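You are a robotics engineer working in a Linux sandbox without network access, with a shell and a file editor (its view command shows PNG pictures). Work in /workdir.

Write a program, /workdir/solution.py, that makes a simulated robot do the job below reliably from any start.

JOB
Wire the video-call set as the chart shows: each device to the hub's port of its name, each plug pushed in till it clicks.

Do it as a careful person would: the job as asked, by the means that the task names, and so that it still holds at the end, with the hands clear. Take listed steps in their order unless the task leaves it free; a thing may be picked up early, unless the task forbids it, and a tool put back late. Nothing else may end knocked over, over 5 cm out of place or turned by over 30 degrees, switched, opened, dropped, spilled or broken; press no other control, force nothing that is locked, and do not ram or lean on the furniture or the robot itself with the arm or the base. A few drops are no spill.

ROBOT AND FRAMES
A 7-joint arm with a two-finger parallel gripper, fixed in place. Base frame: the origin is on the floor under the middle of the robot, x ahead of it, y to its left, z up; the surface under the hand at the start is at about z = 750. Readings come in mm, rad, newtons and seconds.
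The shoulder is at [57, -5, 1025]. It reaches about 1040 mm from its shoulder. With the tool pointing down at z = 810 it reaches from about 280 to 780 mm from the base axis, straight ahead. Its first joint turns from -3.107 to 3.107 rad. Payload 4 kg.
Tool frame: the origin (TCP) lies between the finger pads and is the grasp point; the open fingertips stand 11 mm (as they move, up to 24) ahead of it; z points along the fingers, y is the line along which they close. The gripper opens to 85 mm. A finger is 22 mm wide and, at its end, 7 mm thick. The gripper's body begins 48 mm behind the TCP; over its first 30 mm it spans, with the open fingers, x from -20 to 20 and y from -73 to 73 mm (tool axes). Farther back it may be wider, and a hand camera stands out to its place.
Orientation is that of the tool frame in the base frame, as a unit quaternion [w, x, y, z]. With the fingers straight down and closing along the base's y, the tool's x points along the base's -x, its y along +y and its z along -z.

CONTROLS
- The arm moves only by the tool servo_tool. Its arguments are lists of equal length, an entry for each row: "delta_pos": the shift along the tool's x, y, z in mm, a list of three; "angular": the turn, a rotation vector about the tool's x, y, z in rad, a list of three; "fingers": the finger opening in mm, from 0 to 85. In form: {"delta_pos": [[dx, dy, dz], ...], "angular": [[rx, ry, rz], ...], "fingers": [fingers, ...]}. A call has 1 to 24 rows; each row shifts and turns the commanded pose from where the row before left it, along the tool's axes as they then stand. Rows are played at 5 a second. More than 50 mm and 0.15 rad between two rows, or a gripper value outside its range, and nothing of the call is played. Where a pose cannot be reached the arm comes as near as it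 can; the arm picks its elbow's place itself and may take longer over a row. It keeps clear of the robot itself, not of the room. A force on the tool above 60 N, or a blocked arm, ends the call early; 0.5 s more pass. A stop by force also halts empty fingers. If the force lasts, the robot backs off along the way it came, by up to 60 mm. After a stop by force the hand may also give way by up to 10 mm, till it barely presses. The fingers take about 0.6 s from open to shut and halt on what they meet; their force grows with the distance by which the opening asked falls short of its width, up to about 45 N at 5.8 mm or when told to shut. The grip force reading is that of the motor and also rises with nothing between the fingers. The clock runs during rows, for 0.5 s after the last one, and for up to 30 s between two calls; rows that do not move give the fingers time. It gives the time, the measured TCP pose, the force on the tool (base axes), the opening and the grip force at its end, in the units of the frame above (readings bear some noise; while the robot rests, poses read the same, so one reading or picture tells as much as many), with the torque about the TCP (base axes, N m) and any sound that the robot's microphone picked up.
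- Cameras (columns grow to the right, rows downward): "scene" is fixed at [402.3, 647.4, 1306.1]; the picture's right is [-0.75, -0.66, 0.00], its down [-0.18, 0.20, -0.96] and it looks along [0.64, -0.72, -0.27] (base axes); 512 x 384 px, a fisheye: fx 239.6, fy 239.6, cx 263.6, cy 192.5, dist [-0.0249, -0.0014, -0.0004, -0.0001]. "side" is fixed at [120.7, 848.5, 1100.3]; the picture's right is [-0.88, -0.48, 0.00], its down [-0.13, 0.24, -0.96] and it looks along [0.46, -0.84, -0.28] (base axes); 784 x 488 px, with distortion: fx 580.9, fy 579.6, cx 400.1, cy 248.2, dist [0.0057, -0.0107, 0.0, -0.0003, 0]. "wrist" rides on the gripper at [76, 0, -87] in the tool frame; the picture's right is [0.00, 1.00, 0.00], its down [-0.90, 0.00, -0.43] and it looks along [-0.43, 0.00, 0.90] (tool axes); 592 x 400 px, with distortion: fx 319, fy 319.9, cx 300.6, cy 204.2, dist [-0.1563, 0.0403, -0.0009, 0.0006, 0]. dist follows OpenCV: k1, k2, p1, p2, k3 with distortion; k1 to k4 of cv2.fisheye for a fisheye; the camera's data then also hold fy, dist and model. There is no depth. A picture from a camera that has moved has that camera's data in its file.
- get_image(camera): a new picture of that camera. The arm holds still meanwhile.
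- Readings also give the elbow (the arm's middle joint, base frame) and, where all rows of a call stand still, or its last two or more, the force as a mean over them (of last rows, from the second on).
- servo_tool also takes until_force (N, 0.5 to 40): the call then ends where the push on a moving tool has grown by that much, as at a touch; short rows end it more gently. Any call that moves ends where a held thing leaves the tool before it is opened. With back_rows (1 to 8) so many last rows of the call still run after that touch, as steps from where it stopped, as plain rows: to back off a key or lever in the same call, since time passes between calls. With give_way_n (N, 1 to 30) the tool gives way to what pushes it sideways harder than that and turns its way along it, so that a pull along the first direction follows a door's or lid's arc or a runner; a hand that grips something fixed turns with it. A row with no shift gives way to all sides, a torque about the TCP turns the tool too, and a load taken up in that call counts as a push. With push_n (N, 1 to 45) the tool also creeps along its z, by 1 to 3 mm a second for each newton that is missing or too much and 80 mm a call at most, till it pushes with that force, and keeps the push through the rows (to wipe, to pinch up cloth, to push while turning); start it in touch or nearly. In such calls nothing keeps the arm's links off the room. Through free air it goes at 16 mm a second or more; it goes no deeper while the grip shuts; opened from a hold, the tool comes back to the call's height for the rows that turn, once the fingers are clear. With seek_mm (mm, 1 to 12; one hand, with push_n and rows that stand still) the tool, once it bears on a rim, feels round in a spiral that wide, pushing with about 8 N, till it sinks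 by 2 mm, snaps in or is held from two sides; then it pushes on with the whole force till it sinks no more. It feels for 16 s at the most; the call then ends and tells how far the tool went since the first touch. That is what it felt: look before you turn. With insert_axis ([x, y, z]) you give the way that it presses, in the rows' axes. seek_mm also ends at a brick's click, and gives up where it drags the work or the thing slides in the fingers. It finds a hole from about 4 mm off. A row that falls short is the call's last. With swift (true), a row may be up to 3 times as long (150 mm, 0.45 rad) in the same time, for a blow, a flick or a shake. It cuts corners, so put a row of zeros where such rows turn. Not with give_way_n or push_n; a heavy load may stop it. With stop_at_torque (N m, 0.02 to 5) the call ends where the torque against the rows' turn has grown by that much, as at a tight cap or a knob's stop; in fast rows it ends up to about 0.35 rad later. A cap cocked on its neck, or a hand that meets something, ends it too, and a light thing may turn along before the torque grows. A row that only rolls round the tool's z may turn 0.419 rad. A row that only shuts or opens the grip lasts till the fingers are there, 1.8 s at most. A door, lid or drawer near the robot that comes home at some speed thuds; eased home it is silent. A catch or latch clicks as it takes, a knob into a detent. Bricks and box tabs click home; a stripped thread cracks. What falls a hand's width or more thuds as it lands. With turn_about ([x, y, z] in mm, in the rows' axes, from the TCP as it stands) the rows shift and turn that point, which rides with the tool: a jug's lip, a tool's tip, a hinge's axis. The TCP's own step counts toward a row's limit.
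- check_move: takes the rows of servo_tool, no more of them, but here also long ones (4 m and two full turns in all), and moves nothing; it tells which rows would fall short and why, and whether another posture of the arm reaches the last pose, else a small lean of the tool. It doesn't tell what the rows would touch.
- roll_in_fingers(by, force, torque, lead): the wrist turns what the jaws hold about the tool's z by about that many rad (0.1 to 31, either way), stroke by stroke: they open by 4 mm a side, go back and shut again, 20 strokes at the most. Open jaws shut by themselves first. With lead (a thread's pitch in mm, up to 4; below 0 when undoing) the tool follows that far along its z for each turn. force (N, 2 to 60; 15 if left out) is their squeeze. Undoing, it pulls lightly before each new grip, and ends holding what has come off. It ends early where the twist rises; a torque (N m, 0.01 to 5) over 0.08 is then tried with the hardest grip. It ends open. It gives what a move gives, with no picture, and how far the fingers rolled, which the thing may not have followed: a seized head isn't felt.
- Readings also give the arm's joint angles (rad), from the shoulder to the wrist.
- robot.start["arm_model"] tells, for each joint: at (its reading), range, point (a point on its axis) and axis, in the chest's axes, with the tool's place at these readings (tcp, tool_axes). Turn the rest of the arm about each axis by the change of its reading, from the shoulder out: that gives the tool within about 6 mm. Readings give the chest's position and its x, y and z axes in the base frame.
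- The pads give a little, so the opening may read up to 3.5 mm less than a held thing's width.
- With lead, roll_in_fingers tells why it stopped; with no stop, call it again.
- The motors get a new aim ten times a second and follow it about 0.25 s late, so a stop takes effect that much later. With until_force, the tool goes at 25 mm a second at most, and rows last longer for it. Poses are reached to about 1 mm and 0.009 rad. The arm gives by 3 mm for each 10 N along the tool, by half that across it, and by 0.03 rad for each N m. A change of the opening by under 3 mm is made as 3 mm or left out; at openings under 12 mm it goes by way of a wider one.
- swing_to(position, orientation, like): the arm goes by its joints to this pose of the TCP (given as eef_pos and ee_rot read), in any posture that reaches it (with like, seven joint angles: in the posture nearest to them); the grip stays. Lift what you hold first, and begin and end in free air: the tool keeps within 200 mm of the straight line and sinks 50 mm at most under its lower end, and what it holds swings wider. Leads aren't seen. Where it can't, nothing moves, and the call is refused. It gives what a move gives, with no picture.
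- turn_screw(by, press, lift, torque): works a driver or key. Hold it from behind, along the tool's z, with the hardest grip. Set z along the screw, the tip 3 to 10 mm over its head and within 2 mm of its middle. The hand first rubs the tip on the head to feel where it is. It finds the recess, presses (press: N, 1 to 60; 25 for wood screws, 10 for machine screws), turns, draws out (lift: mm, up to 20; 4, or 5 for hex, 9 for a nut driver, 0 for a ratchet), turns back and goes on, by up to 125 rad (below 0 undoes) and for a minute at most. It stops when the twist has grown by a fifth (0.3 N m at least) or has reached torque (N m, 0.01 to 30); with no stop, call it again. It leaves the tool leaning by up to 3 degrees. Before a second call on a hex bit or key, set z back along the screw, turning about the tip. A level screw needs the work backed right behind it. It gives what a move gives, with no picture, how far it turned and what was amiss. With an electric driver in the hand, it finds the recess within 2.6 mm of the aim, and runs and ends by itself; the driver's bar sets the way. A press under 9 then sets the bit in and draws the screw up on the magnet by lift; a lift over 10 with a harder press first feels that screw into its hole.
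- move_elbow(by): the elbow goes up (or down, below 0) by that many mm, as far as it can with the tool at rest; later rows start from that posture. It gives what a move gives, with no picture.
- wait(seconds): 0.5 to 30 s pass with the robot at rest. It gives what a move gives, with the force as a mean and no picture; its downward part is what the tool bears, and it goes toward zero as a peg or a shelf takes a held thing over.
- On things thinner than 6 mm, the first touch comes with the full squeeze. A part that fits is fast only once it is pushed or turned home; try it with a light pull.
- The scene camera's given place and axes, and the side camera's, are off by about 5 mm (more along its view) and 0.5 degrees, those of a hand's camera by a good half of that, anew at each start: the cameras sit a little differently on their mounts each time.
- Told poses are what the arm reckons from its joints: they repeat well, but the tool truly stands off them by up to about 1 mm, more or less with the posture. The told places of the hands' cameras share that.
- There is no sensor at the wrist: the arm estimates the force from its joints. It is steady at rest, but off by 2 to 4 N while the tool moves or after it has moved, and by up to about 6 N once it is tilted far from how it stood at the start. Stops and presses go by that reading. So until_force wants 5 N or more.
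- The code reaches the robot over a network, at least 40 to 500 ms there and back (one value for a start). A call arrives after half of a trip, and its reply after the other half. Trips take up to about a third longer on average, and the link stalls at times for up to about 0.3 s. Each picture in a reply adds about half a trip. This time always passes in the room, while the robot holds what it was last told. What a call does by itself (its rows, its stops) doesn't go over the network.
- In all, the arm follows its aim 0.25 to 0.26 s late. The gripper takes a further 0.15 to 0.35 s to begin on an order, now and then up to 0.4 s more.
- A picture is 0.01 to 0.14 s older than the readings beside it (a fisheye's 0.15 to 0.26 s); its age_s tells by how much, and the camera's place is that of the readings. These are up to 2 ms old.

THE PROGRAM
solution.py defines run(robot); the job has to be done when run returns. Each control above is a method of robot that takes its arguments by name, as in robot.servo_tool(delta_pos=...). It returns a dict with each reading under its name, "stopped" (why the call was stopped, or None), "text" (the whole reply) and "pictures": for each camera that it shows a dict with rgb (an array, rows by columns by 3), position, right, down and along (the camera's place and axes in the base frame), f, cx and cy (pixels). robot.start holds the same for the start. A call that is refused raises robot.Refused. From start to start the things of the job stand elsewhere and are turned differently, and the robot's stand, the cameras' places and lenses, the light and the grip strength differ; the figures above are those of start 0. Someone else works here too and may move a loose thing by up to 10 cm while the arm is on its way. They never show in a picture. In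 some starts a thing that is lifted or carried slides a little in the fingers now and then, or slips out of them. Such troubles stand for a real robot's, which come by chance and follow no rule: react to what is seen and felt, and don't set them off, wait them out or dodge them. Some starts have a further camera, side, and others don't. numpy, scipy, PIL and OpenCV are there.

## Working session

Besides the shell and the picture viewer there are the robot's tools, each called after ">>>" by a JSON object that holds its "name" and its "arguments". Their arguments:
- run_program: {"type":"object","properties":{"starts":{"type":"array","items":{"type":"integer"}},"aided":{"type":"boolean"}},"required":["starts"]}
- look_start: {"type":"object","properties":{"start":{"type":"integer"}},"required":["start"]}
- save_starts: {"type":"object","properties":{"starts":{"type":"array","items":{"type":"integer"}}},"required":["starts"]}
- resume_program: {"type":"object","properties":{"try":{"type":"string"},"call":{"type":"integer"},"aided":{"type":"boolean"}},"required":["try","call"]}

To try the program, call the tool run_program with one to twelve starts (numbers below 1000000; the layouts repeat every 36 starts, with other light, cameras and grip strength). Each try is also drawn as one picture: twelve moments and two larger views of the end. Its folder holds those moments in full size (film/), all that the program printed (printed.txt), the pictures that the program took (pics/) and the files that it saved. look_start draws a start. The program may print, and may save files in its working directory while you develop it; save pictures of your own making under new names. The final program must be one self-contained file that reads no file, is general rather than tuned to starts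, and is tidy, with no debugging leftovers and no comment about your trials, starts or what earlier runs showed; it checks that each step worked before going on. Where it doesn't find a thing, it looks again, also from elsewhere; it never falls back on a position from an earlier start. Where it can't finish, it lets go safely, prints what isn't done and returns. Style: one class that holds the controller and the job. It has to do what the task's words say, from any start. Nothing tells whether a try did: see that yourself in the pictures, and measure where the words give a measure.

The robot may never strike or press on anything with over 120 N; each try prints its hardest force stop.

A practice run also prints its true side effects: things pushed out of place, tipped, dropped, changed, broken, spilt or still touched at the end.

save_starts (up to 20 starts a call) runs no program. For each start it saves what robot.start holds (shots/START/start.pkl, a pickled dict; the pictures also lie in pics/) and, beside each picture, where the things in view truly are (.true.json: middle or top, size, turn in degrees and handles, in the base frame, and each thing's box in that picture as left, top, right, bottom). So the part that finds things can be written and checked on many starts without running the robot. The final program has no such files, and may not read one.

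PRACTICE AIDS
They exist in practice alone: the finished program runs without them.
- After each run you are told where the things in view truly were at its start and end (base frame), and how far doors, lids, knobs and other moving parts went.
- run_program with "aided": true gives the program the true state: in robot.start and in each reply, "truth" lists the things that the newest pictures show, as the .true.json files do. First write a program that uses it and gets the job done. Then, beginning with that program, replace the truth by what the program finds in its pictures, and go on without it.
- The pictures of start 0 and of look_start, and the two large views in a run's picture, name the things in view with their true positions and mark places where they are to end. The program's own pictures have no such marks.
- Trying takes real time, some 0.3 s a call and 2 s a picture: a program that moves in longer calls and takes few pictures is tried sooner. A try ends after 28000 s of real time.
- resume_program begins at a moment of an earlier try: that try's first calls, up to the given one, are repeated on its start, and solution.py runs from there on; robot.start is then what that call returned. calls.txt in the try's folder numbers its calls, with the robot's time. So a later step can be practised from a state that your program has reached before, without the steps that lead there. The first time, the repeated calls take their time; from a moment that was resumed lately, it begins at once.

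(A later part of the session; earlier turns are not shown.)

```bash
cd /workdir && cat src/g_plugging.py
```

```text
    # ------------------------------------------------------------------------------- plugging in
    def on_table(self, at, yaw=0.0, height=0.0):
        """A pose in the base frame from a place of the top view."""
        return self.rail @ frame((*at, height - PORT_HEIGHT), yaw)

    def place(self, pose=None):
        """The place of a pose, or of the hand, in the top view."""
        return carry(np.linalg.inv(self.rail), (self.aim if pose is None else pose)[:3, 3])[:2]

    def before_port(self, port, kind, depth, rail=None):
        """The pose of a plug whose tip is that deep in the port."""
        return (self.rail if rail is None else rail) @ frame((depth - kind.tip - kind.length / 2, port, 0))

    def tilt_for(self, plug, goals):
        """A tilt of the tool with which it can take the plug and bring it to these poses, or None."""
        lying = self.on_table(plug.at, plug.yaw, plug.kind.height / 2)
        for tilt in (0.6, 0.7, 0.5, 0.8, 0.42, 0.34):
            grasp = plug_grasp(plug.kind, tilt)
            above = [shifted(lying @ grasp, (0, 0, up)) for up in (0, 10, 20, 30, 60)]
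            if (min(map(self.slack, above + [goal @ grasp for goal in goals])) > 2
                    and all(self.clear(pose, plug.kind.width + 10) for pose in above)):
                return tilt
        return None

    def grasp_tilt(self, plug, port):
        """A tilt of the tool with which it can both take the plug and push it home, or None."""
        return self.tilt_for(plug, [self.before_port(port, plug.kind, depth)
                                    for depth in (-45, plug.kind.tip + 28)])

    def look_from_the_side(self, lying):
        """A list with a slanting view of a plug, which shows how high it lies, if the arm gets one."""
        poses = [self.eye_at(lying[:3, 3], 200, heading(lying), tilt, roll, 0.15)
                 for tilt in (0.45, 0.7, 0.2) for roll in (0.6, -0.6)]
        poses = [pose for pose in poses if self.slack(pose) > 10 and self.clear(pose, 60.0)]
        if not poses:
            return []
        roomy = [pose for pose in poses
                 if self.shoulder[0] + 140 < self.wrist(pose)[0] < self.rail[0, 3] - 40]
        self.travel(max((roomy or poses)[:2], key=lambda pose: pose[0, 2]), rest=2)
        return [self.look()]

    def inspect(self, plug, grasp):
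        """Brings the hand over a plug. Gives the plug's pose as seen from close by, less its roll."""
        kind = plug.kind
        lying = self.on_table(plug.at, plug.yaw, kind.height / 2)
        aside = self.look_from_the_side(lying)
        self.travel(shifted(lying @ grasp, (0, 0, 70)), shifted(lying @ grasp, (0, 0, 30)), rest=2)
        view = self.look()
        at, yaw, score = match_plug(top_view([view], self.rail, False)[0][plug.colour], kind, plug.at)
        lying, (share,) = fit_plug([view], plug.colour, self.on_table(at, yaw, kind.height / 2), LYING)
        self.note("take", plug.colour, plug.at.round(), round(plug.yaw, 2), "moved", (at - plug.at).round(1), round(score, 2), "share", round(share, 2))
        if aside:
            raised, agreement = fit_raised_plug([view, *aside], plug.colour, lying)
            dip = -np.arcsin(raised[2, 0])
            self.note("3d", plug.colour, between(lying, raised).round(3).tolist(), round(agreement, 2), round(dip, 3))
            if agreement > 0.55 and (abs(dip) > 0.04 or raised[2, 3] > lying[2, 3] + 2):
                dip *= np.interp(abs(dip), (0.02, 0.14), (0.2, 1.0))
                lying, share = frame(raised[:3, 3], heading(raised), dip), agreement
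        if score < 0.5 or share < 0.4 or abs(wrapped(yaw - plug.yaw)) > 0.35:
            raise Setback(f"the {plug.colour} plug isn't where it was")
        return lying

    def take_plug(self, plug, tilt):
        """Grasps a plug that lies on the table. Gives its pose in the tool's frame."""
        kind, grasp = plug.kind, plug_grasp(plug.kind, tilt)
        self.fingers = kind.width + 10
        lying = self.inspect(plug, grasp)
        for level in np.linspace(0, np.arcsin(lying[2, 0]), 4):
            pose = lying @ frame(pitch=level) @ grasp
            pose = shifted(pose, (0, 0, max(0, TABLE + 0.3 - carry(pose, hand_points(0))[:, 2].min())))
            if self.slack(shifted(pose, (0, 0, 14))) > 0 and self.clear(pose, self.fingers):
                break
        self.move(shifted(pose, (0, 0, 14)), pose, step=15, rest=1)
        planned = np.linalg.inv(pose) @ lying
        error = between(planned, np.linalg.inv(self.tool()) @ lying)
        held = planned @ nudge(error * [1, 0, 1, 0, 1, 0])
        self.grip(0)
        self.note("gap", self.reading["finger_gap"], self.reading["grip_force"], self.force(), error.round(3), between(lying @ grasp, pose).round(2))
        if not -1.4 < self.reading["finger_gap"] - kind.width < 1.5:
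            if abs(self.reading["finger_gap"] - kind.height) < 1.4:
                self.lay_flat(kind, held)
            raise Setback(f"the {plug.colour} plug isn't gripped by its sides")
        return held

    def lay_flat(self, kind, held):
        """Rolls a plug that was gripped on its edge to one side, or next time the other, and lets go."""
        plug, gap = self.aim @ held, kind.height + 10
        plug = self.on_table((-175, self.place(plug)[1]), wrapped(heading(plug) - heading(self.rail)) / 2)
        self.tried["roll"] += 1
        for roll in (-1) ** self.tried["roll"] * np.array([1.1, 0.95, 0.8, -1.1, -0.95, -0.8]):
            rolled = plug @ frame(roll=roll) @ np.linalg.inv(held)
            rolled = shifted(rolled, (0, 0, TABLE + 5 - carry(rolled, hand_points(gap))[:, 2].min()))
            if self.slack(rolled) > 4 and self.clear(rolled, gap) and rolled[:3, 2] @ self.rail[:3, 0] > -0.2:
                self.note("roll", roll, rolled[:3, 3])
                self.way_back, self.entangled = [shifted(self.aim, (0, 0, up)) for up in (50, 2)], True
                self.travel(self.way_back[0], shifted(rolled, (0, 0, 20)), rolled, step=20, until_force=PULL)
                self.let_go(gap)
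                return

    def holds(self, kind):
        return self.reading["finger_gap"] > kind.width - 3.5

    def line_up(self, colour, held, port, back):
        """Draws a held plug back by so much and brings it before a port.

        Gives its pose in the hand and the rail's pose, as seen."""
        kind, grasp = KINDS[colour], np.linalg.inv(held)
        self.way_back = [shifted(self.aim, (0, 0, 2))]
        start = self.aim @ held @ frame((-back, 0, 0))
        x, y = self.place(start)
        raised = self.on_table((min(x, -70), y), heading(start) - heading(self.rail), PORT_HEIGHT + 30)
        over = shifted(self.before_port(port, kind, -35), (0, 0, 30))
        lifted = [self.passable(shifted(start @ grasp, (0, 0, up))) for up in (8, 20)]
        self.travel(*lifted, step=15, rest=0, within=5)
        self.way_back[:0] = [raised @ grasp, self.aim]
        self.travel(raised @ grasp, over @ grasp, self.before_port(port, kind, -22) @ grasp, step=25, rest=2)
        self.way_back[:0] = [self.aim, over @ grasp]
        if not self.holds(kind):
            raise Setback(f"the {colour} plug slipped out of the fingers")
        view = self.look()
        tool = view.told @ np.linalg.inv(self.camera)
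        seen, (share,) = fit_plug([view], colour, tool @ held, IN_HAND)
        near = frame((0, port, 0))
        rail, agreeing = fit_rail(view, self.rail, NEAR_RAIL, (5, 2.5, 1.5), near)
        self.note("in hand", between(tool @ held, seen).round(3), round(share, 2), "free [0] 0", "rail", between(self.rail @ near, rail @ near).round(3), agreeing)
        if share < (0.25 if colour == "white" else 0.4):
            raise Setback(f"the {colour} plug has moved in the fingers")
        return np.linalg.inv(tool) @ seen, rail if agreeing > 15 else self.rail

    def depth(self, kind, held, port, rail):
        """Where the held plug's tip is, seen from the mouth of the port."""
        tip = carry(np.linalg.inv(rail) @ self.tool() @ held, (kind.length / 2 + kind.tip, 0, 0))
        return tip - [0, port, 0]

    def insert(self, kind, held, port, rail):
        """Feels for the port with the plug's tip and pushes the plug in where it gives."""
        grasp, stops = np.linalg.inv(held), []
        for side, up in PROBES:
            before, inside = (self.before_port(port, kind, depth, rail) @ frame((0, side, up)) @ grasp
                              for depth in (-5, 8))
            self.move(before, step=12, rest=2, within=0.8)
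            self.idle = self.force()
            self.play([inside], step=3, until_force=7)
            tip = self.depth(kind, held, port, rail)
            self.note("probe", side, up, "tip", tip.round(1), "F", (self.force() - self.idle).round(1))
            stops.append(tip[0])
            entered = stops[-1] > min(0.6, min(stops) + 1.5)
            pressed = entered and self.holds(kind) and self.press(kind, held, port, rail, 34)
            if pressed or not self.holds(kind):
                return
            self.aim = self.tool()
            self.move(shifted(self.aim, -rail[:3, 0] * (self.depth(kind, held, port, rail)[0] + 6)), step=8)
        raise Setback("the plug doesn't find the port")

    def press(self, kind, held, port, rail, most):
        """Pushes straight along the port with a force that rises to the most, until the plug clicks.

        The aim makes up for how the arm gives. Tells whether the plug got well into the port."""
        self.aim = start = self.tool()
        axes, ahead, turn, push = rail[:3, :3], np.zeros(3), np.zeros(3), 0.0
        depth = first = self.depth(kind, held, port, rail)[0]
        while ahead[0] < 42 and depth < kind.tip + 4 and not self.clicked():
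            if push > (most if depth > kind.tip - 6 else 25 if depth > first + 0.7 else 16):
                break
            force = (self.force() - self.idle) @ axes
            more = np.clip((54 - push) * 0.35, 1.0, 4.0 if push > 5 else 6.0)
            ahead += [more, 0.12 * force[1], 0.12 * force[2] + 0.18 * more]
            turn -= 0.8 * between(start @ held, self.tool() @ held)[3:]
            pose = shifted(start, axes @ ahead) @ held @ nudge(np.r_[0, 0, 0, turn]) @ np.linalg.inv(held)
            ran = self.play([pose], step=3, rest=2)
            depth, push = self.depth(kind, held, port, rail)[0], -(self.force() - self.idle) @ axes[:, 0]
            self.note("  push", ahead.round(1), "tip", self.depth(kind, held, port, rail).round(1), "F", (self.force() - self.idle).round(1), "rot", between(start, self.tool())[3:].round(3), self.reading["finger_gap"], self.heard)
            if not ran:
                break
        self.play([shifted(self.tool(), -axes[:, 0] * 0.05 * push)], step=8, rest=1)
        return self.clicked() or depth > kind.tip - 6

    def clicked(self):
        return any("snap" in sound or "click" in sound for sound in self.heard)

    def let_go(self, opening, back=45.0):
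        """Opens the fingers and draws them back along the tool."""
        self.way_back = []
        self.grip(opening)
        self.aim = self.tool()
        self.move(self.passable(self.aim @ frame((0, 0, -back))), step=25, rest=1)

    def seat(self, colour, port):
        """How far the plug in a port stands out (None with no plug), and the rail's pose, as seen."""
        kind, view = KINDS[colour], self.look()
        near = frame((0, port, 0))
        rail, _ = fit_rail(view, self.rail, NEAR_RAIL, (5, 2.5, 1.5), near)
        guesses = [self.before_port(port, kind, kind.tip - out, rail) for out in (0, 4, 8)]
        fits = [fit_plug([view], colour, guess, SEATED, (5, 3, 2)) for guess in guesses]
        pose, (share,) = max(fits, key=lambda fit: fit[1][0])
        out = -between(guesses[0], pose)[0]
        self.note("seat", colour, port, round(out, 1), round(share, 2))
        return out if share > 0.3 else None, rail

    def plug_in(self, plug, port, tilt, back):
        held, rail = self.line_up(plug.colour, self.take_plug(plug, tilt), port, back)
        self.heard.clear()
        self.insert(plug.kind, held, port, rail)
        self.let_go(plug.kind.width + 10)
        self.make_fast(plug.colour, port, self.clicked())
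        self.tried.clear()
        self.spent.clear()
        self.blind = self.fruitless = 0

    def face_port(self, kind, port):
        """Brings the open hand to where its camera sees the plug in a port from close by."""
        tilt = self.grasp_tilt(Record(at=(-100, port), yaw=0.0, kind=kind), port) or 0.6
        pose = self.before_port(port, kind, kind.tip) @ plug_grasp(kind, tilt)
        self.fingers = kind.width + 10
        self.travel(self.passable(pose @ frame((0, 0, -45))), rest=2)

    def push_home(self, kind, port, out, rail):
        """Pushes a plug that stands out of its port from behind, where the fingers cannot slide."""
        plug = self.before_port(port, kind, kind.tip - out, rail)
        grasp = max((sleeve_grasp(kind, tilt) for tilt in (0.9, 0.8, 0.7, 0.6, 0.5, 0.4)),
                    key=lambda grasp: min(15, *(self.slack(plug @ frame(by) @ grasp)
                                                for by in ((35, 0, 0), (-12, 0, 35)))))
        self.fingers = 16.0
        self.move(plug @ frame((-12, 0, 35)) @ grasp, step=15, rest=1)
        self.brace()
        self.heard.clear()
        for lower in (1.0, 4.0, -2.0):
            self.move(plug @ frame((-2.5, 0, -lower)) @ grasp, step=15, rest=2, within=1.0)
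            self.idle = self.force()
            self.grip(0)
            self.note("sleeve", lower, self.reading["finger_gap"], (self.force() - self.idle).round(1))
            if self.reading["finger_gap"] > 3.5:
                self.press(kind, np.linalg.inv(grasp) @ frame((0, 0, lower)), port, rail, 50)
                break
            self.grip(16.0)
        self.let_go(16.0, 35.0)
        self.face_port(kind, port)

    def make_fast(self, colour, port, clicked):
        """Makes sure that a plug in its port is home, with a harder push if need be."""
        for attempt in range(4):
            out, rail = self.seat(colour, port)
            if out is None and not clicked:
                self.home.discard(port)
                raise Setback(f"the {colour} plug isn't in its port")
            self.home.add(port)
            if out is None or out < (2.0 if clicked or attempt else -9):
                return
            if attempt < 3:
                self.push_home(KINDS[colour], port, out, rail)
                clicked = self.clicked()
        raise Setback(f"the {colour} plug doesn't click")

    def check_plugs(self, ports):
        """Looks at these plugs again from close by and pushes home any that has come out a little."""
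        colours = {port: row[1] for row in CHART for port in row[2:]}
        for port in sorted(ports, reverse=bool(self.place()[1] > 0)):
            if np.abs(self.reading["joint angles"][2::2]).max() > 2.2:
                self.rise()
            self.face_port(KINDS[colours[port]], port)
            out, _ = self.seat(colours[port], port)
            if out is None or out > 2.0:
                self.make_fast(colours[port], port, False)
            self.checked.add(port)
```

```bash
cd /workdir && cat src/i_plan.py
```

```text
    # ------------------------------------------------------------------------------------ planning
    def survey(self, places):
        """Looks at the table from above these places and finds the leads that aren't done."""
        self.rise()
        self.fingers, views = OPEN, []
        if self.place()[1] > 0:
            places = places[::-1]
        aside, tilt = VIEWPOINTS[self.blind % len(VIEWPOINTS)]
        for y in places:
            target = carry(self.rail, (-145, y + aside, -PORT_HEIGHT))
            self.travel(self.passable(self.eye_at(target, 380, tilt=tilt, above=0.14)))
            views.append(self.look())
        self.note("joints", self.reading["joint angles"])
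        self.unwind()
        return self.read_scene(views)

    def read_scene(self, views):
        maps, seen = top_view(views, self.rail)
        maps["white"][(overhang(PLAN) > -3) & (maps["white"] < 0.55)] = 0
        fixed = np.zeros(seen.shape, np.float32)
        for port in self.home:
            cv2.polylines(fixed, [cells([(0, port), (-42, port)])], False, 1.0, 16)
        plugs = [plug for plug in find_plugs(maps) if plug.at[0] < -22 or abs(plug.yaw) > 0.6]
        leads = [lead for colour in KINDS for lead in
                 self.leads_of(colour, [plug for plug in plugs if plug.colour == colour], maps, views)]
        self.note("scene", [(l.colour, [(p.at.round().tolist(), round(p.yaw, 1), round(p.score, 1)) for p in l.plugs], len(l.cable), [r[0] for r in l.rows], l.anchor) for l in leads])
        return Record(maps=maps, seen=seen, fixed=fixed, leads=leads, lenient=self.blind > 2)

    def leads_of(self, colour, plugs, maps, views):
        """Joins the loose plugs of one colour to each other, or to the ends that are home."""
        rows = [row for row in CHART if row[1] == colour]
        free = [row for row in rows if self.home.isdisjoint(row[2:])]
        begun = [Record(row=row, port=port, at=self.seen_at(views, (-40, port, 0))) for row in rows
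                 for port in row[2:] if port in self.home and not self.home.issuperset(row[2:])]
        unfinished = len(free) + len(begun)
        loose, single, leads = plugs[:unfinished + len(free)], [], []
        while loose:
            plug = loose.pop(0)
            others = loose + [other for other, _ in single]
            cable, end = trace(maps, plug, [rear(other) for other in others] + [one.at for one in begun])
            if end is None:
                single.append((plug, cable))
            elif end < len(others):
                loose = [other for other in loose if other is not others[end]]
                single = [entry for entry in single if entry[0] is not others[end]]
                leads.append(make_lead([plug, others[end]], cable, free))
            else:
                socket = begun.pop(end - len(others))
                leads.append(make_lead([plug], cable, [socket.row], socket.port))
        for socket in begun:
            found = hidden_plug(maps, colour, socket.at)
            near = [entry for entry in single if found and np.linalg.norm(entry[0].at - found[0].at) < 30]
            if single and not free:
                near = single
            if near or found:
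                plug, cable = near[0] if near else found
                single = [entry for entry in single if entry[0] is not plug]
                leads.append(make_lead([plug], cable, [socket.row], socket.port))
        if len(single) == 2 and len(leads) == unfinished - 1 and count_loose(leads) < len(free):
            (one, first), (other, second), half = *single, int(CABLE / 10)
            leads.append(make_lead([one, other], np.concatenate([first[:half], second[:half][::-1]]), free))
        else:
            leads += [make_lead([plug], cable, free) for plug, cable in single]
        if len(views) > 1 and count_loose(leads) < len(free):
            wired = [follow(maps, colour, self.seen_at(views, (-40, port, 0)), np.pi)
                     for row in rows for port in row[2:] if self.home.issuperset(row[2:])]
            found = hidden_lead(maps, colour, wired + [lead.course for lead in leads])
            leads += [make_lead(*found, free)] if found else []
        return leads

    def seen_at(self, views, point):
        """Where a raised point of the rail's frame shows in the top view."""
        eye = min((carry(np.linalg.inv(self.rail), view.pose[:3, 3]) for view in views),
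                  key=lambda eye: abs(eye[1] - point[1]))
        return (eye + (point - eye) * (eye[2] + PORT_HEIGHT - 4) / (eye[2] - point[2]))[:2]

    def repeats(self, places):
        """How often the fingers have been at each of these places to no avail."""
        return sum((np.linalg.norm(places - place, axis=-1) < 12).astype(float) for place in self.spent)

    def pluggable(self, scene, plug, port, turn=1.6):
        """The act that takes this plug from where it lies into the port, or None."""
        if abs(plug.yaw) > turn or overhang(plug.at) > -15 or not lies_free(scene, plug):
            return None
        tilt, back = self.grasp_tilt(plug, port), 0 if tip_is_free(scene, plug) else 25
        return None if tilt is None else partial(self.plug_in, plug, port, tilt, back)

    def second_plug_steps(self, scene, lead):
        """Ways to go on with a lead that has one end home."""
        row, (plug,) = lead.rows[0], lead.plugs
        port = sum(row[2:]) - lead.anchor
        act = self.pluggable(scene, plug, port, 2.0)
        if act is not None:
            yield Step(0.0, "plug", lead, row, act)
        if dangles(lead):
            yield from self.drag_steps(scene, lead, 0.0)
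        else:
            yield from self.tug_steps(scene, lead, row, 1.0, port)

    def tug_steps(self, scene, lead, row, cost, port=None):
        """A way to lay a lead's first plug in a free place, by the cable just behind it."""
        plug, room = lead.plugs[0], room_round(scene, lead)
        indices = [i for i in range(3, min(len(lead.cable) - 2, 44)) if can_pinch(scene, lead, i)]
        spots = patch(np.arange(-210.0, -69, 10), np.arange(-400.0, 401, 10))
        for index in sorted(indices, key=lambda i: i + 4 * self.repeats(lead.cable[i]))[:16:5]:
            at, along = cable_frame(lead.cable, index)
            behind = 5 * index + RELIEF + plug.kind.length / 2
            way = 0 if port is None else np.sign(port - lead.anchor)
            start, lift, options = float(wrapped(along + np.pi)), 35 + 2.5 * index, []
            wanted = (0.0, -0.45, 0.45) if port is None else way * np.array([0.5, 0.8, 1.1])
            for yaw in np.unique(np.clip(wanted, start - TWIST, start + TWIST)):
                grips, apart = spots - behind * unit(yaw), np.linalg.norm(spots - plug.at, axis=1)
                rating = (crowding(room, plug.kind, spots, yaw) + apart / 200 + 5 * (apart < 25)
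                          + np.maximum(overhang(grips) + 15, 0) / 10 + self.repeats(grips))
                if port is None:
                    rating += abs(yaw) + np.maximum(np.abs(spots[:, 1]) - 300, 0) / 100
                else:
                    pull = np.linalg.norm(grips - [-90, lead.anchor], axis=1) + 5 * index
                    side = (spots[:, 1] - lead.anchor) * way
                    rating += 9 * (pull > min(CABLE, 5 * len(lead.cable)) - 90)
                    rating += np.abs(side - 40 - 100 * abs(yaw)) / 80
                options += [(rating[k], grips[k], spots[k], yaw) for k in np.argsort(rating)[:8]]
            for rating, grip, spot, yaw in sorted(options, key=lambda option: option[0]):
                poses = self.cable_moves(along, [
                    (at, start, 0), (at + 25 * unit(along), start, lift), (grip + 35 * unit(yaw), yaw, lift),
                    (grip + 10 * unit(yaw), yaw, 15), (grip, yaw, 7)])
                landed = Record(at=spot, yaw=yaw, kind=plug.kind)
                if poses is not None and (port is None or self.grasp_tilt(landed, port) is not None):
                    act = partial(self.shift_lead, lead, index, poses, 3, grip)
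                    yield Step(cost + rating, "tug", lead, row, act)
                    return

    def first_plug_steps(self, scene, lead, row):
        """Ways to plug in one end of a loose lead from where it lies."""
        plugs, ports = sorted(lead.plugs, key=lambda plug: plug.at[1]), sorted(row[2:])
        for k in (0, 1) if len(plugs) == 2 else ():
            plug, other, port = plugs[k], plugs[1 - k], ports[k]
            strain = first_plug_strain(other.at, port, ports[1 - k])
            act = self.pluggable(scene, plug, port) if strain < 8 else None
            if act is not None:
                hindered = self.pluggable(scene, other, ports[1 - k]) is None
                awkward = strain > 2.5 or abs(other.yaw) > 1.2
                yield Step(2 + strain + 3.5 * awkward + 1.5 * hindered + 0.7 * (not tip_is_free(scene, plug)),
                           "plug", lead, row, act)

    def carry_steps(self, scene, lead, row):
        """A way to lift a loose lead by its middle and lay it down before its ports."""
        kind, ports, whole = lead.plugs[0].kind, sorted(row[2:]), len(lead.plugs) == 2
        middle = (len(lead.cable) - 1) / 2 if whole else CABLE / 10
        indices = [i for i in range(int(middle) - 12, min(int(middle) + 14, len(lead.cable) - 3))
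                   if can_pinch(scene, lead, i)]
        indices.sort(key=lambda i: abs(i - middle) + 1.5 * self.repeats(lead.cable[i]))
        centre = np.mean([lead.cable[0], lead.cable[min(int(2 * middle), len(lead.cable) - 1)]], 0)
        if np.linalg.norm(centre - lead.cable[0]) > 60 and not whole:
            centre = lead.cable[0]
        centre = centre + 25 * np.mean([unit(plug.yaw) for plug in lead.plugs], 0)
        covered = any(plug.at[0] > -190 and min(other[2:]) - 20 < plug.at[1] < max(other[2:]) + 20
                      for plug in lead.plugs for other in CHART if self.home.issuperset(other[2:]))
        room = room_round(scene, lead)
        spots = patch(np.arange(-175.0, -69, 7.5), np.arange(-390.0, 391, 7.5))
        for index in indices[:16:4]:
            at, along = cable_frame(lead.cable, index)
            facing = max(wrapped(along + np.array([1, -1]) * np.pi / 2),
                         key=lambda yaw: unit(yaw) @ (lead.cable.mean(0) - at))
            longer = 5 * (index - middle) * np.sign(np.sin(along - facing))
            options = []
            for yaw in (0.0, -0.3, 0.3):
                right, left = np.moveaxis(placed(np.array([(longer, -29), (-longer, 29)]), spots, yaw), 1, 0)
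                strain = np.minimum(first_plug_strain(left, *ports), first_plug_strain(right, *ports[::-1]))
                rating = (crowding(room, kind, right, yaw) + crowding(room, kind, left, yaw) + 2 * abs(yaw)
                          + strain + np.abs(spots[:, 0] + 105) / 150 + self.repeats(spots)
                          + 3 * (np.linalg.norm(spots - centre, axis=1) < 25))
                options += [(rating[k], spots[k], yaw, (right[k], left[k])) for k in np.argsort(rating)[:25]]
            for rating, spot, yaw, landed in sorted(options, key=lambda option: option[0]):
                if any(self.grasp_tilt(Record(at=place, yaw=yaw, kind=kind), port) is None
                       for place, port in zip(landed, ports)):
                    continue
                stations, pause = carry_stations(at, facing, centre, covered, spot, yaw, abs(longer))
                poses = self.cable_moves(along, stations)
                if poses is not None:
                    act = partial(self.shift_lead, lead, index, poses, pause, spot)
                    yield Step(3.5 + rating + abs(longer) / 25 + 2 * (not whole), "carry", lead, row, act)
                    return
                break

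    def drag_steps(self, scene, lead, cost):
        """A way to draw a lead by any free point of its cable to more room, or back onto the table."""
        indices = [i for i in range(2, len(lead.cable) - 2) if can_pinch(scene, lead, i)]
        nearest, far = (-100, 140) if dangles(lead) else (-150, 100)
        spots = patch(nearest - np.arange(0.0, 76, 25), np.arange(-400.0, 401, 20))
        cramped = np.maximum(50 - read(room_round(scene, lead), spots), 0) / 20
        cramped += np.maximum(overhang(spots) + 25, 0) / 10 + self.repeats(spots)
        for index in sorted(indices, key=lambda i: i + 20 * self.repeats(lead.cable[i]))[::3]:
            at, along = cable_frame(lead.cable, index)
            rating = cramped + np.abs(np.linalg.norm(spots - at, axis=1) - far) / 40
            if lead.anchor is not None:
                pull = np.linalg.norm(spots - [-40, lead.anchor], axis=1) + 5 * index
                rating += 9 * (pull > min(CABLE, 5 * len(lead.cable)) - 30)
            spot = spots[np.argmin(rating)]
            poses = self.cable_moves(along, [(at, 0, 0), (at, 0, 35), (spot, 0, 35), (spot, 0, 7)])
            if poses is not None and rating.min() < 9:
                act = partial(self.shift_lead, lead, index, poses, 3, spot)
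                yield Step(cost + rating.min(), "drag", lead, None, act)
                return

    def draw_steps(self, scene, lead, plug):
        """Ways to draw a loose lead out by one of its plugs, along the front of the table."""
        if overhang(plug.at) > -15 or not lies_free(scene, plug):
            return
        room, low = room_round(scene, lead), plug.kind.height / 2 + 2
        for way in (-1, 1):
            spots, yaw = patch([-200.0], plug.at[1] + way * np.arange(120, 301, 20)), way * 1.3
            rating = (crowding(room, plug.kind, spots, yaw) + self.repeats(spots) + self.repeats(plug.at)
                      + (300 - np.abs(spots[:, 1] - plug.at[1])) / 120 + abs(wrapped(yaw - plug.yaw)))
            for k in np.argsort(rating):
                goals = [self.on_table(plug.at, plug.yaw, low + 15),
                         self.on_table((-200, plug.at[1] + 60 * way), yaw, low + 25),
                         self.on_table(spots[k], yaw, low + 25), self.on_table(spots[k], yaw, low)]
                tilt = self.tilt_for(plug, goals)
                if tilt is not None and rating[k] < 9 and abs(spots[k, 1]) < 470:
                    act = partial(self.draw_by_plug, plug, tilt, goals)
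                    yield Step(9 + rating[k], "draw", lead, None, act)
                    break

    def last_resorts(self, scene, lead):
        """Ways to get a lead out of a place where the usual steps don't serve."""
        loose = lead.anchor is None
        ports = [(row, port) for row in lead.rows for port in row[2:] if port != lead.anchor]
        for plug, cable in zip(lead.plugs, (lead.cable, lead.cable[::-1])):
            row, port = min(ports, key=lambda entry: abs(entry[1] - plug.at[1]))
            act = self.pluggable(scene, plug, port, 2.8)
            if act is not None:
                yield Step((18 if loose else 3) + abs(plug.yaw), "plug", lead, row, act)
            if loose:
                plugs = sorted(lead.plugs, key=lambda other: other is not plug)
                yield from self.tug_steps(scene, make_lead(plugs, cable, lead.rows), None, 10.0)
                yield from self.draw_steps(scene, lead, plug)
        yield from self.drag_steps(scene, lead, 13.0 if loose else 8.0)

    def loose_lead_steps(self, scene, lead, rows, resorts):
        """Ways to begin with a loose lead. Those on top come first, and tangles are undone early.

        Of two leads of one colour, each is best wired on the side where it lies."""
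        others = [other for other in scene.leads if other is not lead]
        under = np.array([lies_over(scene.maps, other, lead) for other in others if touches(other, lead)])
        to_plug = np.interp(under, (-0.5, -0.2, 0.2, 0.6), (-1, 2, 2, 7)).sum()
        to_carry = np.interp(under, (-0.5, 0.2, 0.6), (-1.5, -1, 7)).sum()
        covering = [(plug.at[1], 0.3 + 2.0 * lies_badly(other, others))
                    for other in others for plug in other.plugs]
        twins = [other.course[:, 1].mean() - lead.course[:, 1].mean()
                 for other in others if other.colour == lead.colour and other.anchor is None]
        for row in rows:
            extra = abs(row[3]) / 150 + sum(cost for y, cost in covering if min(row[2:]) < y < max(row[2:]))
            extra += 6 * any(aside * row[2] > 0 for aside in twins)
            yield from dearer(self.first_plug_steps(scene, lead, row), extra + to_plug)
            yield from dearer(self.carry_steps(scene, lead, row), extra + to_carry)
        if resorts:
            extra = max(to_plug, 0) / 2 + 4 * (not lies_badly(lead, others))
            yield from dearer(self.last_resorts(scene, lead), extra)

    def steps(self, scene, only):
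        """All the ways to get on with the job, or only with one row, from what the survey shows."""
        for lead in scene.leads:
            rows = [row for row in lead.rows if only in (None, row)]
            if rows and lead.anchor is None:
                yield from self.loose_lead_steps(scene, lead, rows, only is None)
            elif rows:
                yield from self.second_plug_steps(scene, lead)
                yield from self.last_resorts(scene, lead)

    def advance(self, row):
        """Looks and takes the best step. Gives the chart's row if its lead is still to be finished."""
        self.checked.clear()
        self.fruitless += 1
        if self.fruitless % 4 == 0:
            self.rise()
            self.check_plugs([port for _, _, *ports in CHART for port in ports
                              if port in self.home and not self.home.issuperset(ports)])
        scene = self.survey([-345, -115, 115, 345] if row is None else [np.mean(row[2:])])
        steps = [step._replace(cost=step.cost + 1.5 * self.tried[step.name, step.lead.colour])
                 for step in self.steps(scene, row)]
        steps.sort(key=lambda step: step.cost)
        self.note("steps", [(round(float(s.cost), 1), s.name, s.lead.colour, s.row and s.row[0]) for s in steps[:7]])
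        if not steps or (row is not None and steps[0].cost > 8):
            self.blind += row is None
            raise Setback("there is no good way to go on from this view")
        step = steps[0]
        self.tried[step.name, step.lead.colour] += 1
        step.take()
        return None if step.row is None or self.home.issuperset(step.row[2:]) else step.row

    def withdraw(self):
        """Puts down what the hand holds and takes the hand up from the table."""
        self.aim = self.tool()
        with suppress(Setback):
            if self.way_back and self.fingers == 0 and self.reading["finger_gap"] > 0.1:
                self.travel(*self.way_back, step=20)
        self.aim, self.way_back = self.tool(), []
        with suppress(Setback):
            if self.fingers == 0:
                self.grip(min(max(self.reading["finger_gap"] + 10, 16), OPEN))
            self.aim = self.tool()
            self.play([self.aim @ frame((0, 0, -40))], step=25)
        self.rise()

    def wire(self, row=None):
        """Does the job, step by step, and prints what is left undone."""
        for _ in range(ROUNDS):
            self.checkpoint(row)
            try:
                if not self.calibrated:
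                    self.find_rail()
                    self.calibrate()
                elif len(self.home) < len(PORTS):
                    row = self.advance(row)
                else:
                    self.check_plugs(self.home - self.checked)
                    break
            except (Setback, ValueError, LookupError, cv2.error) as trouble:
                self.note("SETBACK", trouble, "" if isinstance(trouble, Setback) else traceback.format_exc())
                print(f"Looking again, since {trouble}.")
                self.withdraw()
                row = None
        self.withdraw()
        left = [name for name, _, *ports in CHART if not self.checked.issuperset(ports)]
        print(f"Not done or not checked: {', '.join(left)}." if left else "All six leads are wired.")
```

```bash
cd /workdir && cat src/a_head.py src/f_arm.py src/h_cable.py
```

```text
"""Wires the video-call set: six leads, each from a device to the hub's port of the same name.

Lengths are in mm, angles in rad, forces in N. Poses are 4 x 4 matrices in the robot's base frame.
The rail's frame lies in the middle of the hub's face, at the height of the ports, with x into the
ports and y to the left. A plug's frame lies in the middle of its body, with x towards its tip.
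"""
from collections import Counter, namedtuple
from contextlib import suppress
from functools import partial
from types import SimpleNamespace as Record

import cv2
import numpy as np
from scipy import ndimage
from scipy.spatial.transform import Rotation

# The wiring chart: name, colour of the lead, and the y of the device's and the hub's port.
CHART = (
    ("SPEAKER", "red", 345.0, 110.0),
    ("MIC 1", "blue", 265.0, 66.0),
    ("CAMERA", "yellow", 185.0, 22.0),
    ("PANEL", "green", -185.0, -22.0),
    ("MIC 2", "blue", -265.0, -66.0),
    ("POWER", "white", -345.0, -110.0),
)
PORTS = np.array(sorted(y for row in CHART for y in row[2:]))
PLATE = (15.1, 10.1)  # half width and half height of the light plate round a port
PORT_HEIGHT = 35.5  # above the table
TABLE = 750.0
EDGE, END, ROUNDING = -253.0, -470.0, 110.0  # the table's front x, right y and corner radius

# The plugs: the body's length, width, height and corner radius, the tip's length, and how strongly
# the colour stands out from the table's.
KINDS = {
    "red": Record(length=30.0, width=12.0, height=12.0, corner=4.0, tip=14.0, vivid=1.1),
    "blue": Record(length=30.0, width=15.0, height=13.0, corner=2.2, tip=13.0, vivid=1.1),
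    "yellow": Record(length=30.0, width=20.0, height=11.0, corner=2.2, tip=9.0, vivid=1.3),
    "green": Record(length=30.0, width=16.0, height=10.0, corner=2.2, tip=9.0, vivid=0.57),
    "white": Record(length=30.0, width=13.0, height=13.0, corner=4.0, tip=9.0, vivid=1.55),
}
RELIEF = 10.0  # length of the sleeve between a plug's body and its cable
CABLE = 335.0
HANG = 192.0  # from the middle of a hanging lead down to its tips

# The top view of the table (rail frame), at a millimetre a cell.
PLAN_X, PLAN_Y = np.arange(-420.0, 0.0), np.arange(-560.0, 640.0)
PLAN = np.stack(np.meshgrid(PLAN_X, PLAN_Y, indexing="ij"), -1)

# The looks at the table, in turn as long as they show no way on: how far aside, and how tilted.
VIEWPOINTS = ((0, 0.25), (55, 0.1), (-55, 0.45), (25, 0.5), (-25, 0.0))
ROUNDS = 80  # of looking and acting, at the most

OPEN = 85.0
PULL = 14.0  # the most that a lead is pulled with
TWIST = 1.3  # the most that a lying cable is turned by; more would wind it round the fingers
FINGERTIP = 24.0  # ahead of the TCP, with the fingers nearly shut

# How far a fit may shift and turn a pose from where it is expected.
LOOSE_RAIL = np.array([5, 5, 3, 0.005, 0.005, 0.02])
NEAR_RAIL = np.array([1.0, 1.5, 0.6, 0.002, 0.001, 0.003])
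LYING = np.array([4, 4, 0.01, 1e-3, 1e-3, 0.15])
PROPPED = np.array([4, 4, 4, 0.1, 0.2, 0.15])
IN_HAND = np.array([4, 0.7, 0.01, 1e-3, 1e-3, 0.015])
SEATED = np.array([4, 0.5, 0.01, 1e-3, 1e-3, 0.02])

# Where the tip feels for a port, to the side of and above its place as seen.
PROBES = ((0, 1.1), (-0.4, 2.8), (-0.4, -0.8), (1.3, 1.1), (-1.4, 1.1), (0, 5), (0, -3))


def finger_blocks(gap):
    """The corners of blocks (tool frame) that enclose the fingers at this opening."""
    tip = FINGERTIP - 13 * (gap / OPEN) ** 2.5
    inner, blocks = gap / 2, []
    for side in (-1, 1):
        for depth, ys, zs in ((11, (inner, inner + 8), (tip - 38, tip)),
                              (14, (inner + 2, inner + 18), (tip - 60, tip - 26)),
                              (20, (inner + 6, max(inner + 32, 62)), (-75, tip - 42))):
            blocks.append(np.array([(x, side * y, z) for x in (-depth, depth) for y in ys for z in zs]))
    return blocks


def hand_points(gap):
    """Points (tool frame) all over the fingers, the gripper's body and the camera."""
    bounds = [(block.min(0), block.max(0)) for block in finger_blocks(gap)]
    bounds += [((-45, -45, -200), (45, 45, -80)), ((50, -25, -120), (100, 25, -80))]
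    return np.concatenate([np.stack(np.meshgrid(*np.linspace(low, high, 4).T), -1).reshape(-1, 3)
                           for low, high in bounds])


def plug_grasp(kind, tilt):
    """The tool's pose in a lying plug's frame: the fingers' lowest corner is just off the table."""
    tool = hand((0, 0, 0), tilt=tilt)
    corner = (5 - kind.length / 2, 0, 1.2 - kind.height / 2)
    return shifted(tool, corner - carry(tool, (-11, 0, FINGERTIP)))


def sleeve_grasp(kind, tilt):
    """The tool's pose in a plug's frame with the fingertips on its sleeve, against its body's rear."""
    tool = hand((0, 0, 0), tilt=tilt)
    return shifted(tool, (-kind.length / 2, 0, 1.0) - carry(tool, (11, 0, FINGERTIP)))


def cable_grasp(yaw, tilt):
    """The tool's pose that pinches a cable which runs through the origin, on the table."""
    tool = hand((0, 0, 0), yaw, tilt)
    x, y, _ = carry(tool, (-8 * np.sign(tilt), 0, FINGERTIP))
    return shifted(tool, (-x, -y, FINGERTIP * np.cos(tilt) + 11 * abs(np.sin(tilt))))

# ------------------------------------------------------------------------------------- the job
# A way to get on: its cost and name, the lead and the chart's row that it serves, and how to take it.
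Step = namedtuple("Step", "cost name lead row take")


def dearer(steps, by):
    return (step._replace(cost=step.cost + by) for step in steps)


class Setback(Exception):
    """A step didn't work; the job looks again and goes on."""


class WiringJob:
    """The arm's controller and the job."""

    def __init__(self, robot):
        self.robot = robot
        self.reading = robot.start
        self.aim = self.tool()
        self.fingers = OPEN
        self.heard = []
        model = robot.start["arm_model"]
        chest = np.eye(4)
        chest[:3, :3] = np.array(robot.start["chest axes"]).T
        chest[:3, 3] = robot.start["chest position"]
        joints = carry(chest, model["point"])
        self.shoulder = joints[1]
        self.upper_arm = np.linalg.norm(joints[3] - joints[1])
        self.forearm = np.linalg.norm(joints[5] - joints[3])
        self.hand_length = np.linalg.norm(carry(chest, model["tcp"]) - joints[5])
        self.camera = np.linalg.inv(self.aim) @ camera_pose(robot.start["pictures"]["wrist"])
        self.mount = np.eye(4)  # how the camera sits off its told place
        self.bloom = 0.0  # by how many pixels light things spread in its pictures
        self.rail = None
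        self.calibrated = False
        self.fruitless = 0  # how many surveys there have been since the last plug went home
        self.blind = 0  # how many of them have shown no way on
        self.idle = np.zeros(3)  # the force reading with nothing touched
        self.home = set()  # the ports whose plugs have clicked
        self.checked = set()  # those of them that were still home at the end
        self.entangled = False  # whether a cable may still cling to the fingers
        self.way_back = []  # poses that lead to where what the hand holds can be put down
        self.tried = Counter()  # the kinds of step taken since the last plug went home
        self.spent = []  # the places where the fingers took or laid something since then

    # ---------------------------------------------------------------------------------- motion
    def tool(self):
        w, x, y, z = self.reading["ee_rot"]
        pose = frame(self.reading["eef_pos"])
        pose[:3, :3] = Rotation.from_quat([x, y, z, w]).as_matrix()
        return pose

    def force(self):
        return np.array(self.reading.get("mean force", self.reading["contact_force"]), float)

    def command(self, control, **arguments):
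        try:
            self.reading = getattr(self.robot, control)(**arguments)
        except self.robot.Refused as refusal:
            raise Setback(f"{control} was refused: {refusal}") from None
        if self.reading.get("heard"):
            self.heard.append(str(self.reading["heard"]))

    def wrist(self, pose):
        return carry(pose, (0, 0, -self.hand_length))

    def slack(self, pose):
        """How well the arm reaches a pose: above zero, it does."""
        to_wrist = self.wrist(pose) - self.shoulder
        span = np.linalg.norm(to_wrist)
        way = to_wrist / span
        up = np.array([0, 0, 1.0]) - way * way[2]
        along = (span ** 2 + self.upper_arm ** 2 - self.forearm ** 2) / (2 * span)
        rise = np.sqrt(max(self.upper_arm ** 2 - along ** 2, 0.0))
        forearm = to_wrist - along * way - rise * up / np.linalg.norm(up)
        bend = np.arccos(np.clip(forearm @ pose[:3, 2] / np.linalg.norm(forearm), -1, 1))
        return min(span - 255, self.upper_arm + self.forearm - 12 - span, 200 * (1.95 - bend))

    def clear(self, pose, gap):
        """Tells whether the hand at this pose keeps off the rail and what stands on it."""
        if self.rail is None:
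            return True
        x, y, z = carry(np.linalg.inv(self.rail) @ pose, hand_points(gap)).T
        hit = (((x > -10) & (z < -22)) | ((x > -3) & (z < 32)) | ((x > 70) & (z < 260))
               | ((x > 0) & (np.abs(y) > 140) & (z < 106)))
        for port in self.home:
            hit |= (x > -43) & (np.abs(y - port) < 11) & (np.abs(z) < 8)
        return not hit.any()

    def play(self, poses, step=45.0, rest=0, **options):
        """Plays rows from the aim through the poses. Tells whether all of them ran."""
        path = [self.aim] + route(self.aim, poses, step) + [poses[-1]] * rest
        rows = [between(a, b) for a, b in zip(path, path[1:])]
        self.aim = poses[-1]
        for first in range(0, len(rows), 24):
            part = np.array(rows[first:first + 24])
            self.command("servo_tool", delta_pos=part[:, :3].tolist(), angular=part[:, 3:].tolist(),
                         fingers=[self.fingers] * len(part), **options)
            if self.reading["stopped"] or "out of reach" in self.reading["text"]:
                self.aim = self.tool()
                return False
        return True

    def trust_reading(self):
        """Draws the aim towards the measured pose, so that no error builds up between them."""
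        error = between(self.aim, self.tool())
        near = np.linalg.norm(error[:3]) < 2 and np.linalg.norm(error[3:]) < 0.015
        self.aim = self.aim @ nudge(error * (0.5 if near else 1.0))

    def move(self, *poses, step=45.0, rest=0, within=3.0, **options):
        """Goes through the poses in free air and makes sure that the tool got there."""
        if min(map(self.slack, poses)) < -8:
            raise Setback("a pose is out of reach")
        for _ in range(3):
            self.trust_reading()
            ran = self.play(poses, step, rest, **options)
            error = between(poses[-1], self.tool())
            if np.linalg.norm(error[:3]) < within and np.linalg.norm(error[3:]) < 0.03:
                return
            if not ran or np.linalg.norm(self.force()) > 12:
                raise Setback("the arm was held up on its way")
            poses = poses[-1:]
        if np.linalg.norm(error[:3]) > 3:
            raise Setback("the arm doesn't reach its aim")

    def passable(self, pose):
        """The nearest pose that the arm reaches with the hand clear of the rail."""
        outward = np.r_[unit(np.arctan2(pose[1, 3], pose[0, 3])), 0]
        for size in range(0, 200, 4):
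            for way in (-outward, outward, np.array([0, 0, 1.0])):
                other = shifted(pose, size * way)
                if self.slack(other) > 0 and self.clear(other, self.fingers):
                    return other
        raise Setback("there is no way for the arm")

    def travel(self, *poses, step=42.0, rest=1, **options):
        """Like move, but round what the arm doesn't reach and over the rail."""
        path = route(self.aim, poses, step)
        self.move(*map(self.passable, path[:-1]), path[-1], step=step + 6, rest=rest, **options)

    def grip(self, opening):
        self.fingers = float(opening)
        self.play([self.aim], rest=2)

    def unwind(self):
        """Gives the arm a posture that leaves its joints room to turn. The hand has to be high up."""
        joints = np.array(self.reading["joint angles"])
        upright = min(joints[1], joints[5], self.aim[0, 0]) > 0
        if upright and np.all(np.abs(joints[::2]) < (1.7, 0.9, 1.5, 2.0)):
            return
        side = float(np.clip(self.aim[1, 3], -200, 300))
        for at in ((470, side, 1010), (450, 100, 1060), (400, -150, 1050), (350, 300, 1060)):
            turn = float(np.arctan2(at[1], at[0]))
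            with suppress(Setback):
                self.command("swing_to", position=at, orientation=[0.0, 1.0, 0.0, 0.0],
                             like=[turn, 0.4, 0.0, 1.5, 0.0, 1.2, -turn])
                self.aim = self.tool()
                self.note("unwound", joints, self.reading["joint angles"])
                return

    def rise(self):
        """Takes the empty hand up, out of reach of the leads, and unwinds the arm.

        Where a cable holds on to a finger, the hand comes down a little and turns to and fro.
        Where the arm is in its own way, the hand turns and goes on upright, in front of the robot."""
        way = np.copysign(1, self.reading["joint angles"][6])
        for turn in way * np.array([0.0, 1.2, -2.4, 2.4, -1.2]):
            self.aim = self.tool()
            x, y, z = self.aim[:3, 3]
            if z > TABLE + 190:
                break
            with suppress(Setback):
                if turn:
                    self.note("CAUGHT", turn, self.entangled)
                    lower = shifted(self.aim, (0, 0, min(0, TABLE + 80 - z) if self.entangled else 0))
                    self.move(lower, lower @ frame(yaw=turn), within=8, until_force=PULL)
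            top = shifted(self.aim, (0, 0, TABLE + 210 - self.aim[2, 3]))
            if turn and not self.entangled:
                top = hand((max(x, 450), y, TABLE + 210), heading(self.aim))
            with suppress(Setback):
                self.travel(self.passable(top), within=8, **(dict(until_force=10) if self.entangled else {}))
        self.aim, self.entangled = self.tool(), False
        self.unwind()

    def brace(self):
        """Lowers the elbow to the side, so that more than one wrist joint bears a level push."""
        for _ in range(5):
            tool = self.tool()
            forearm = self.wrist(tool) - self.reading["elbow"]
            hinge = np.cross(forearm, tool[:3, 2])
            if abs(hinge @ tool[:3, 1]) < 0.75 * np.linalg.norm(hinge):
                return
            self.command("move_elbow", by=-30)

    def look(self):
        """A view from the hand's camera."""
        reply = self.robot.get_image(camera="wrist")
        if reply.get("heard"):
            self.heard.append(str(reply["heard"]))
        return self.view_of(reply["pictures"]["wrist"], self.reading["finger_gap"])

    def view_of(self, picture, gap):
        rgb = np.asarray(picture["rgb"], np.float32)
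        view = Record(rgb=rgb, grey=rgb.mean(2), told=camera_pose(picture), dist=picture["dist"],
                      focal=np.array([picture["f"], picture["fy"]]),
                      centre=np.array([picture["cx"], picture["cy"]]), bloom=self.bloom)
        view.pose = view.told @ self.mount
        view.free = np.ones(rgb.shape[:2], np.float32)
        for block in finger_blocks(gap):
            pixels = project(view, block, self.camera @ self.mount)
            cv2.fillConvexPoly(view.free, cv2.convexHull(np.round(pixels).astype(np.int32)), 0.0)
        view.free = cv2.erode(view.free, np.ones((13, 13)))
        if self.rail is not None:
            view.hues = hues(rgb / table_colour(view, self.rail))
        return view

    def eye_at(self, target, distance, yaw=0.0, tilt=0.45, roll=0.0, above=0.0):
        """The tool pose that sees a point from so far, that many rad above the picture's middle."""
        pose = hand((0, 0, 0), yaw, tilt, roll)
        seen = carry(pose @ self.camera, distance * np.array([0, -np.sin(above), np.cos(above)]))
        return shifted(pose, np.asarray(target) - seen)

    # -------------------------------------------------------------------------------- the rail
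    def find_rail(self):
        self.unwind()
        for y in (100, 300, -100, 200, 0):
            self.move(hand((500, y, 980), tilt=0.7), rest=1)
            rough, score = spot_rail(self.look())
            if score < 1.5:
                continue
            self.move(self.eye_at(rough[:3, 3], 290, heading(rough), 0.55, above=0.25), rest=1)
            view = self.look()
            rough, score = spot_rail(view)
            if score > 2.0:
                self.rail, agreeing = fit_rail(view, rough, LOOSE_RAIL)
                self.note("rail", score, agreeing, self.rail[:3, 3].round(1))
                if agreeing > 100:
                    return
        raise Setback("the hub isn't to be seen")

    def calibrate(self):
        """Looks at the ports from several sides and fits the rail's pose and the camera's mount."""
        views = []
        for y, yaw, tilt, roll in ((260, 0.5, 0.9, 0.0), (200, -0.1, 0.6, -0.3), (60, -0.5, 0.8, 0.0),
                                   (0, 0.0, 0.45, 0.0), (-60, 0.5, 0.8, 0.0), (-200, 0.1, 0.6, 0.3),
                                   (-260, -0.5, 0.9, 0.0)):
            options = [self.eye_at(carry(self.rail, (0, y, 0)), 215, heading(self.rail) + yaw,
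                                   tilt * less, roll, 0.25) for less in (1.0, 0.85, 0.7, 0.55)]
            pose = next((pose for pose in options if self.slack(pose) > 0), None)
            if pose is not None:
                self.move(pose, rest=2)
                views.append(self.look())
        self.fit_mount(views)

    def fit_mount(self, views):
        found = []
        for view in views:
            seen, agreeing = fit_rail(view, self.rail, LOOSE_RAIL, (7, 4, 2.5, 1.5))
            if agreeing > 50:
                found.append((view, plate_edges(view, seen, 1.5)))
        if len(found) < 4:
            raise Setback("the ports are not seen well enough")
        level = frame((*self.rail[:2, 3], TABLE + PORT_HEIGHT), heading(self.rail))

        def misfit(steps):
            mount, rail, *wobbles = map(nudge, steps[:-1].reshape(-1, 6))
            return steps[-1] + np.concatenate(
                [plate_misfit(view, edges, level @ rail, view.told @ mount @ wobble)
                 for (view, edges), wobble in zip(found, wobbles)])

        spread = np.r_[3, 3, 5, [0.004] * 3, 10, 10, 1.5, 1e-3, 5e-4, 0.05,
                       np.tile([0.3] * 3 + [0.001] * 3, len(found)), 0.5]
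        steps = np.zeros(len(spread))
        for scale in (4.0, 1.0, 0.5):
            steps = solve(misfit, steps, spread, scale)
        self.mount, self.rail = nudge(steps[:6]), level @ nudge(steps[6:12])
        self.bloom += steps[-1]
        self.calibrated = True
        self.note("calib", steps[:6].round(4).tolist(), round(self.bloom, 2), np.median(np.abs(misfit(steps))).round(2), self.rail[:3, 3].round(1).tolist())


    # ------------------------------------------------------------------------------ moving a lead
    def leaning(self, pinch, grasp):
        """The tool's pose for a pinched cable, leant about the cable if the reach asks for it."""
        for lean in sorted(np.arange(-0.7, 0.71, 0.05), key=abs):
            tool = pinch @ grasp
            axis = carry(tool, (1, 0, 0)) - tool[:3, 3]
            axis = np.r_[axis[:2] / np.linalg.norm(axis[:2]), 0]
            turn = frame(pinch[:3, 3]) @ nudge(np.r_[0, 0, 0, lean * axis]) @ frame(-pinch[:3, 3])
            if self.slack(turn @ tool) > 4 and self.clear(turn @ tool, 0.0):
                return turn @ tool
        return None

    def cable_moves(self, along, stations):
        """The tool's poses that pinch a cable at the first station and take it through the others.

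        A station is a place, a yaw and a height; the cable runs at the given yaw at the first."""
        frames = [self.on_table(*station) for station in stations]
        turned = stations[-1][1] - stations[0][1]
        for tilt in (0.0, 0.25, -0.25, 0.45, -0.45):
            for yaw in sorted(wrapped(along + np.array([0, np.pi])), key=lambda y: abs(y + turned / 2 - 0.2)):
                grasp = cable_grasp(yaw - stations[0][1], tilt)
                first = frames[0] @ grasp
                if (max(abs(yaw), abs(yaw + turned)) > 2.4 or self.slack(first) < 4
                        or self.slack(shifted(first, (0, 0, 35))) < 0 or not self.clear(first, 16.0)):
                    continue
                poses = [self.leaning(pinch, grasp) for pinch in frames[1:]]
                if all(pose is not None for pose in poses):
                    return [first] + poses
        return None

    def pinch(self, lead, index, pose):
        """Takes a lead's cable at one of its points."""
        at, along = cable_frame(lead.cable, index)
        self.spent.append(at)
        self.fingers = 30.0
        self.travel(self.passable(shifted(pose, (0, 0, 80))), shifted(pose, (0, 0, 35)), rest=2)
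        image = top_view([self.look()], self.rail, False)[0][lead.colour]
        shifts = np.arange(-8, 8.1, 0.5)[:, None] * unit(along + np.pi / 2)
        stretch = lead.cable[max(index - 3, 0):index + 4]
        shown = ndimage.gaussian_filter1d(read(image, stretch + shifts[:, None]).mean(1), 2.0)
        shift = shifts[np.argmax(shown)]
        self.note("pinch", lead.colour, at.round(), "shift", shift.round(1), round(float(shown.max()), 2))
        if shown.max() < 0.25:
            raise Setback(f"the {lead.colour} lead isn't where it was")
        deeper = 0.3 if overhang(at) < 20 else 4 + 1.3 * sag(at)
        pose = shifted(pose, self.rail[:3, :2] @ shift - [0, 0, deeper])
        self.fingers = 15.0
        self.move(shifted(pose, (0, 0, 18)), shifted(pose, (0, 0, 8)), step=12, rest=2)
        self.play([pose], step=5, rest=1)
        self.entangled = True
        self.grip(0)
        self.note("pinched", self.reading["finger_gap"], self.reading["grip_force"], self.force())
        if not 0.1 < self.reading["finger_gap"] < 4.0:
            raise Setback(f"the {lead.colour} cable isn't between the fingers, or not alone")

    def shift_lead(self, lead, index, poses, pause, goal):
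        """Pinches a lead, takes it through the poses and lets go. It rests at one, to stop swinging.

        As long as the lead may catch on another, the arm stops at a light pull."""
        self.pinch(lead, index, poses[0])
        self.aim = self.tool()
        self.way_back = [shifted(poses[0], (0, 0, 8))]
        self.spent.append(goal)
        self.travel(*poses[1:min(pause, 7)], step=24, rest=0, until_force=PULL)
        self.travel(*poses[min(pause - 1, 7):pause], step=24, rest=4)
        self.note("carried", self.reading["finger_gap"], self.force())
        if self.reading["finger_gap"] < 0.1:
            raise Setback(f"the {lead.colour} lead slipped out of the fingers")
        self.way_back = [poses[-1]]
        self.travel(*poses[pause:], step=22)
        self.let_go(18.0, 55.0)

    def draw_by_plug(self, plug, tilt, goals):
        """Takes a plug through the poses, with its lead trailing, and lets go."""
        self.spent += [plug.at, self.place(goals[-1])]
        grasp = np.linalg.inv(self.take_plug(plug, tilt))
        self.travel(*(goal @ grasp for goal in goals), step=24, until_force=PULL)
        self.let_go(plug.kind.width + 10)
```

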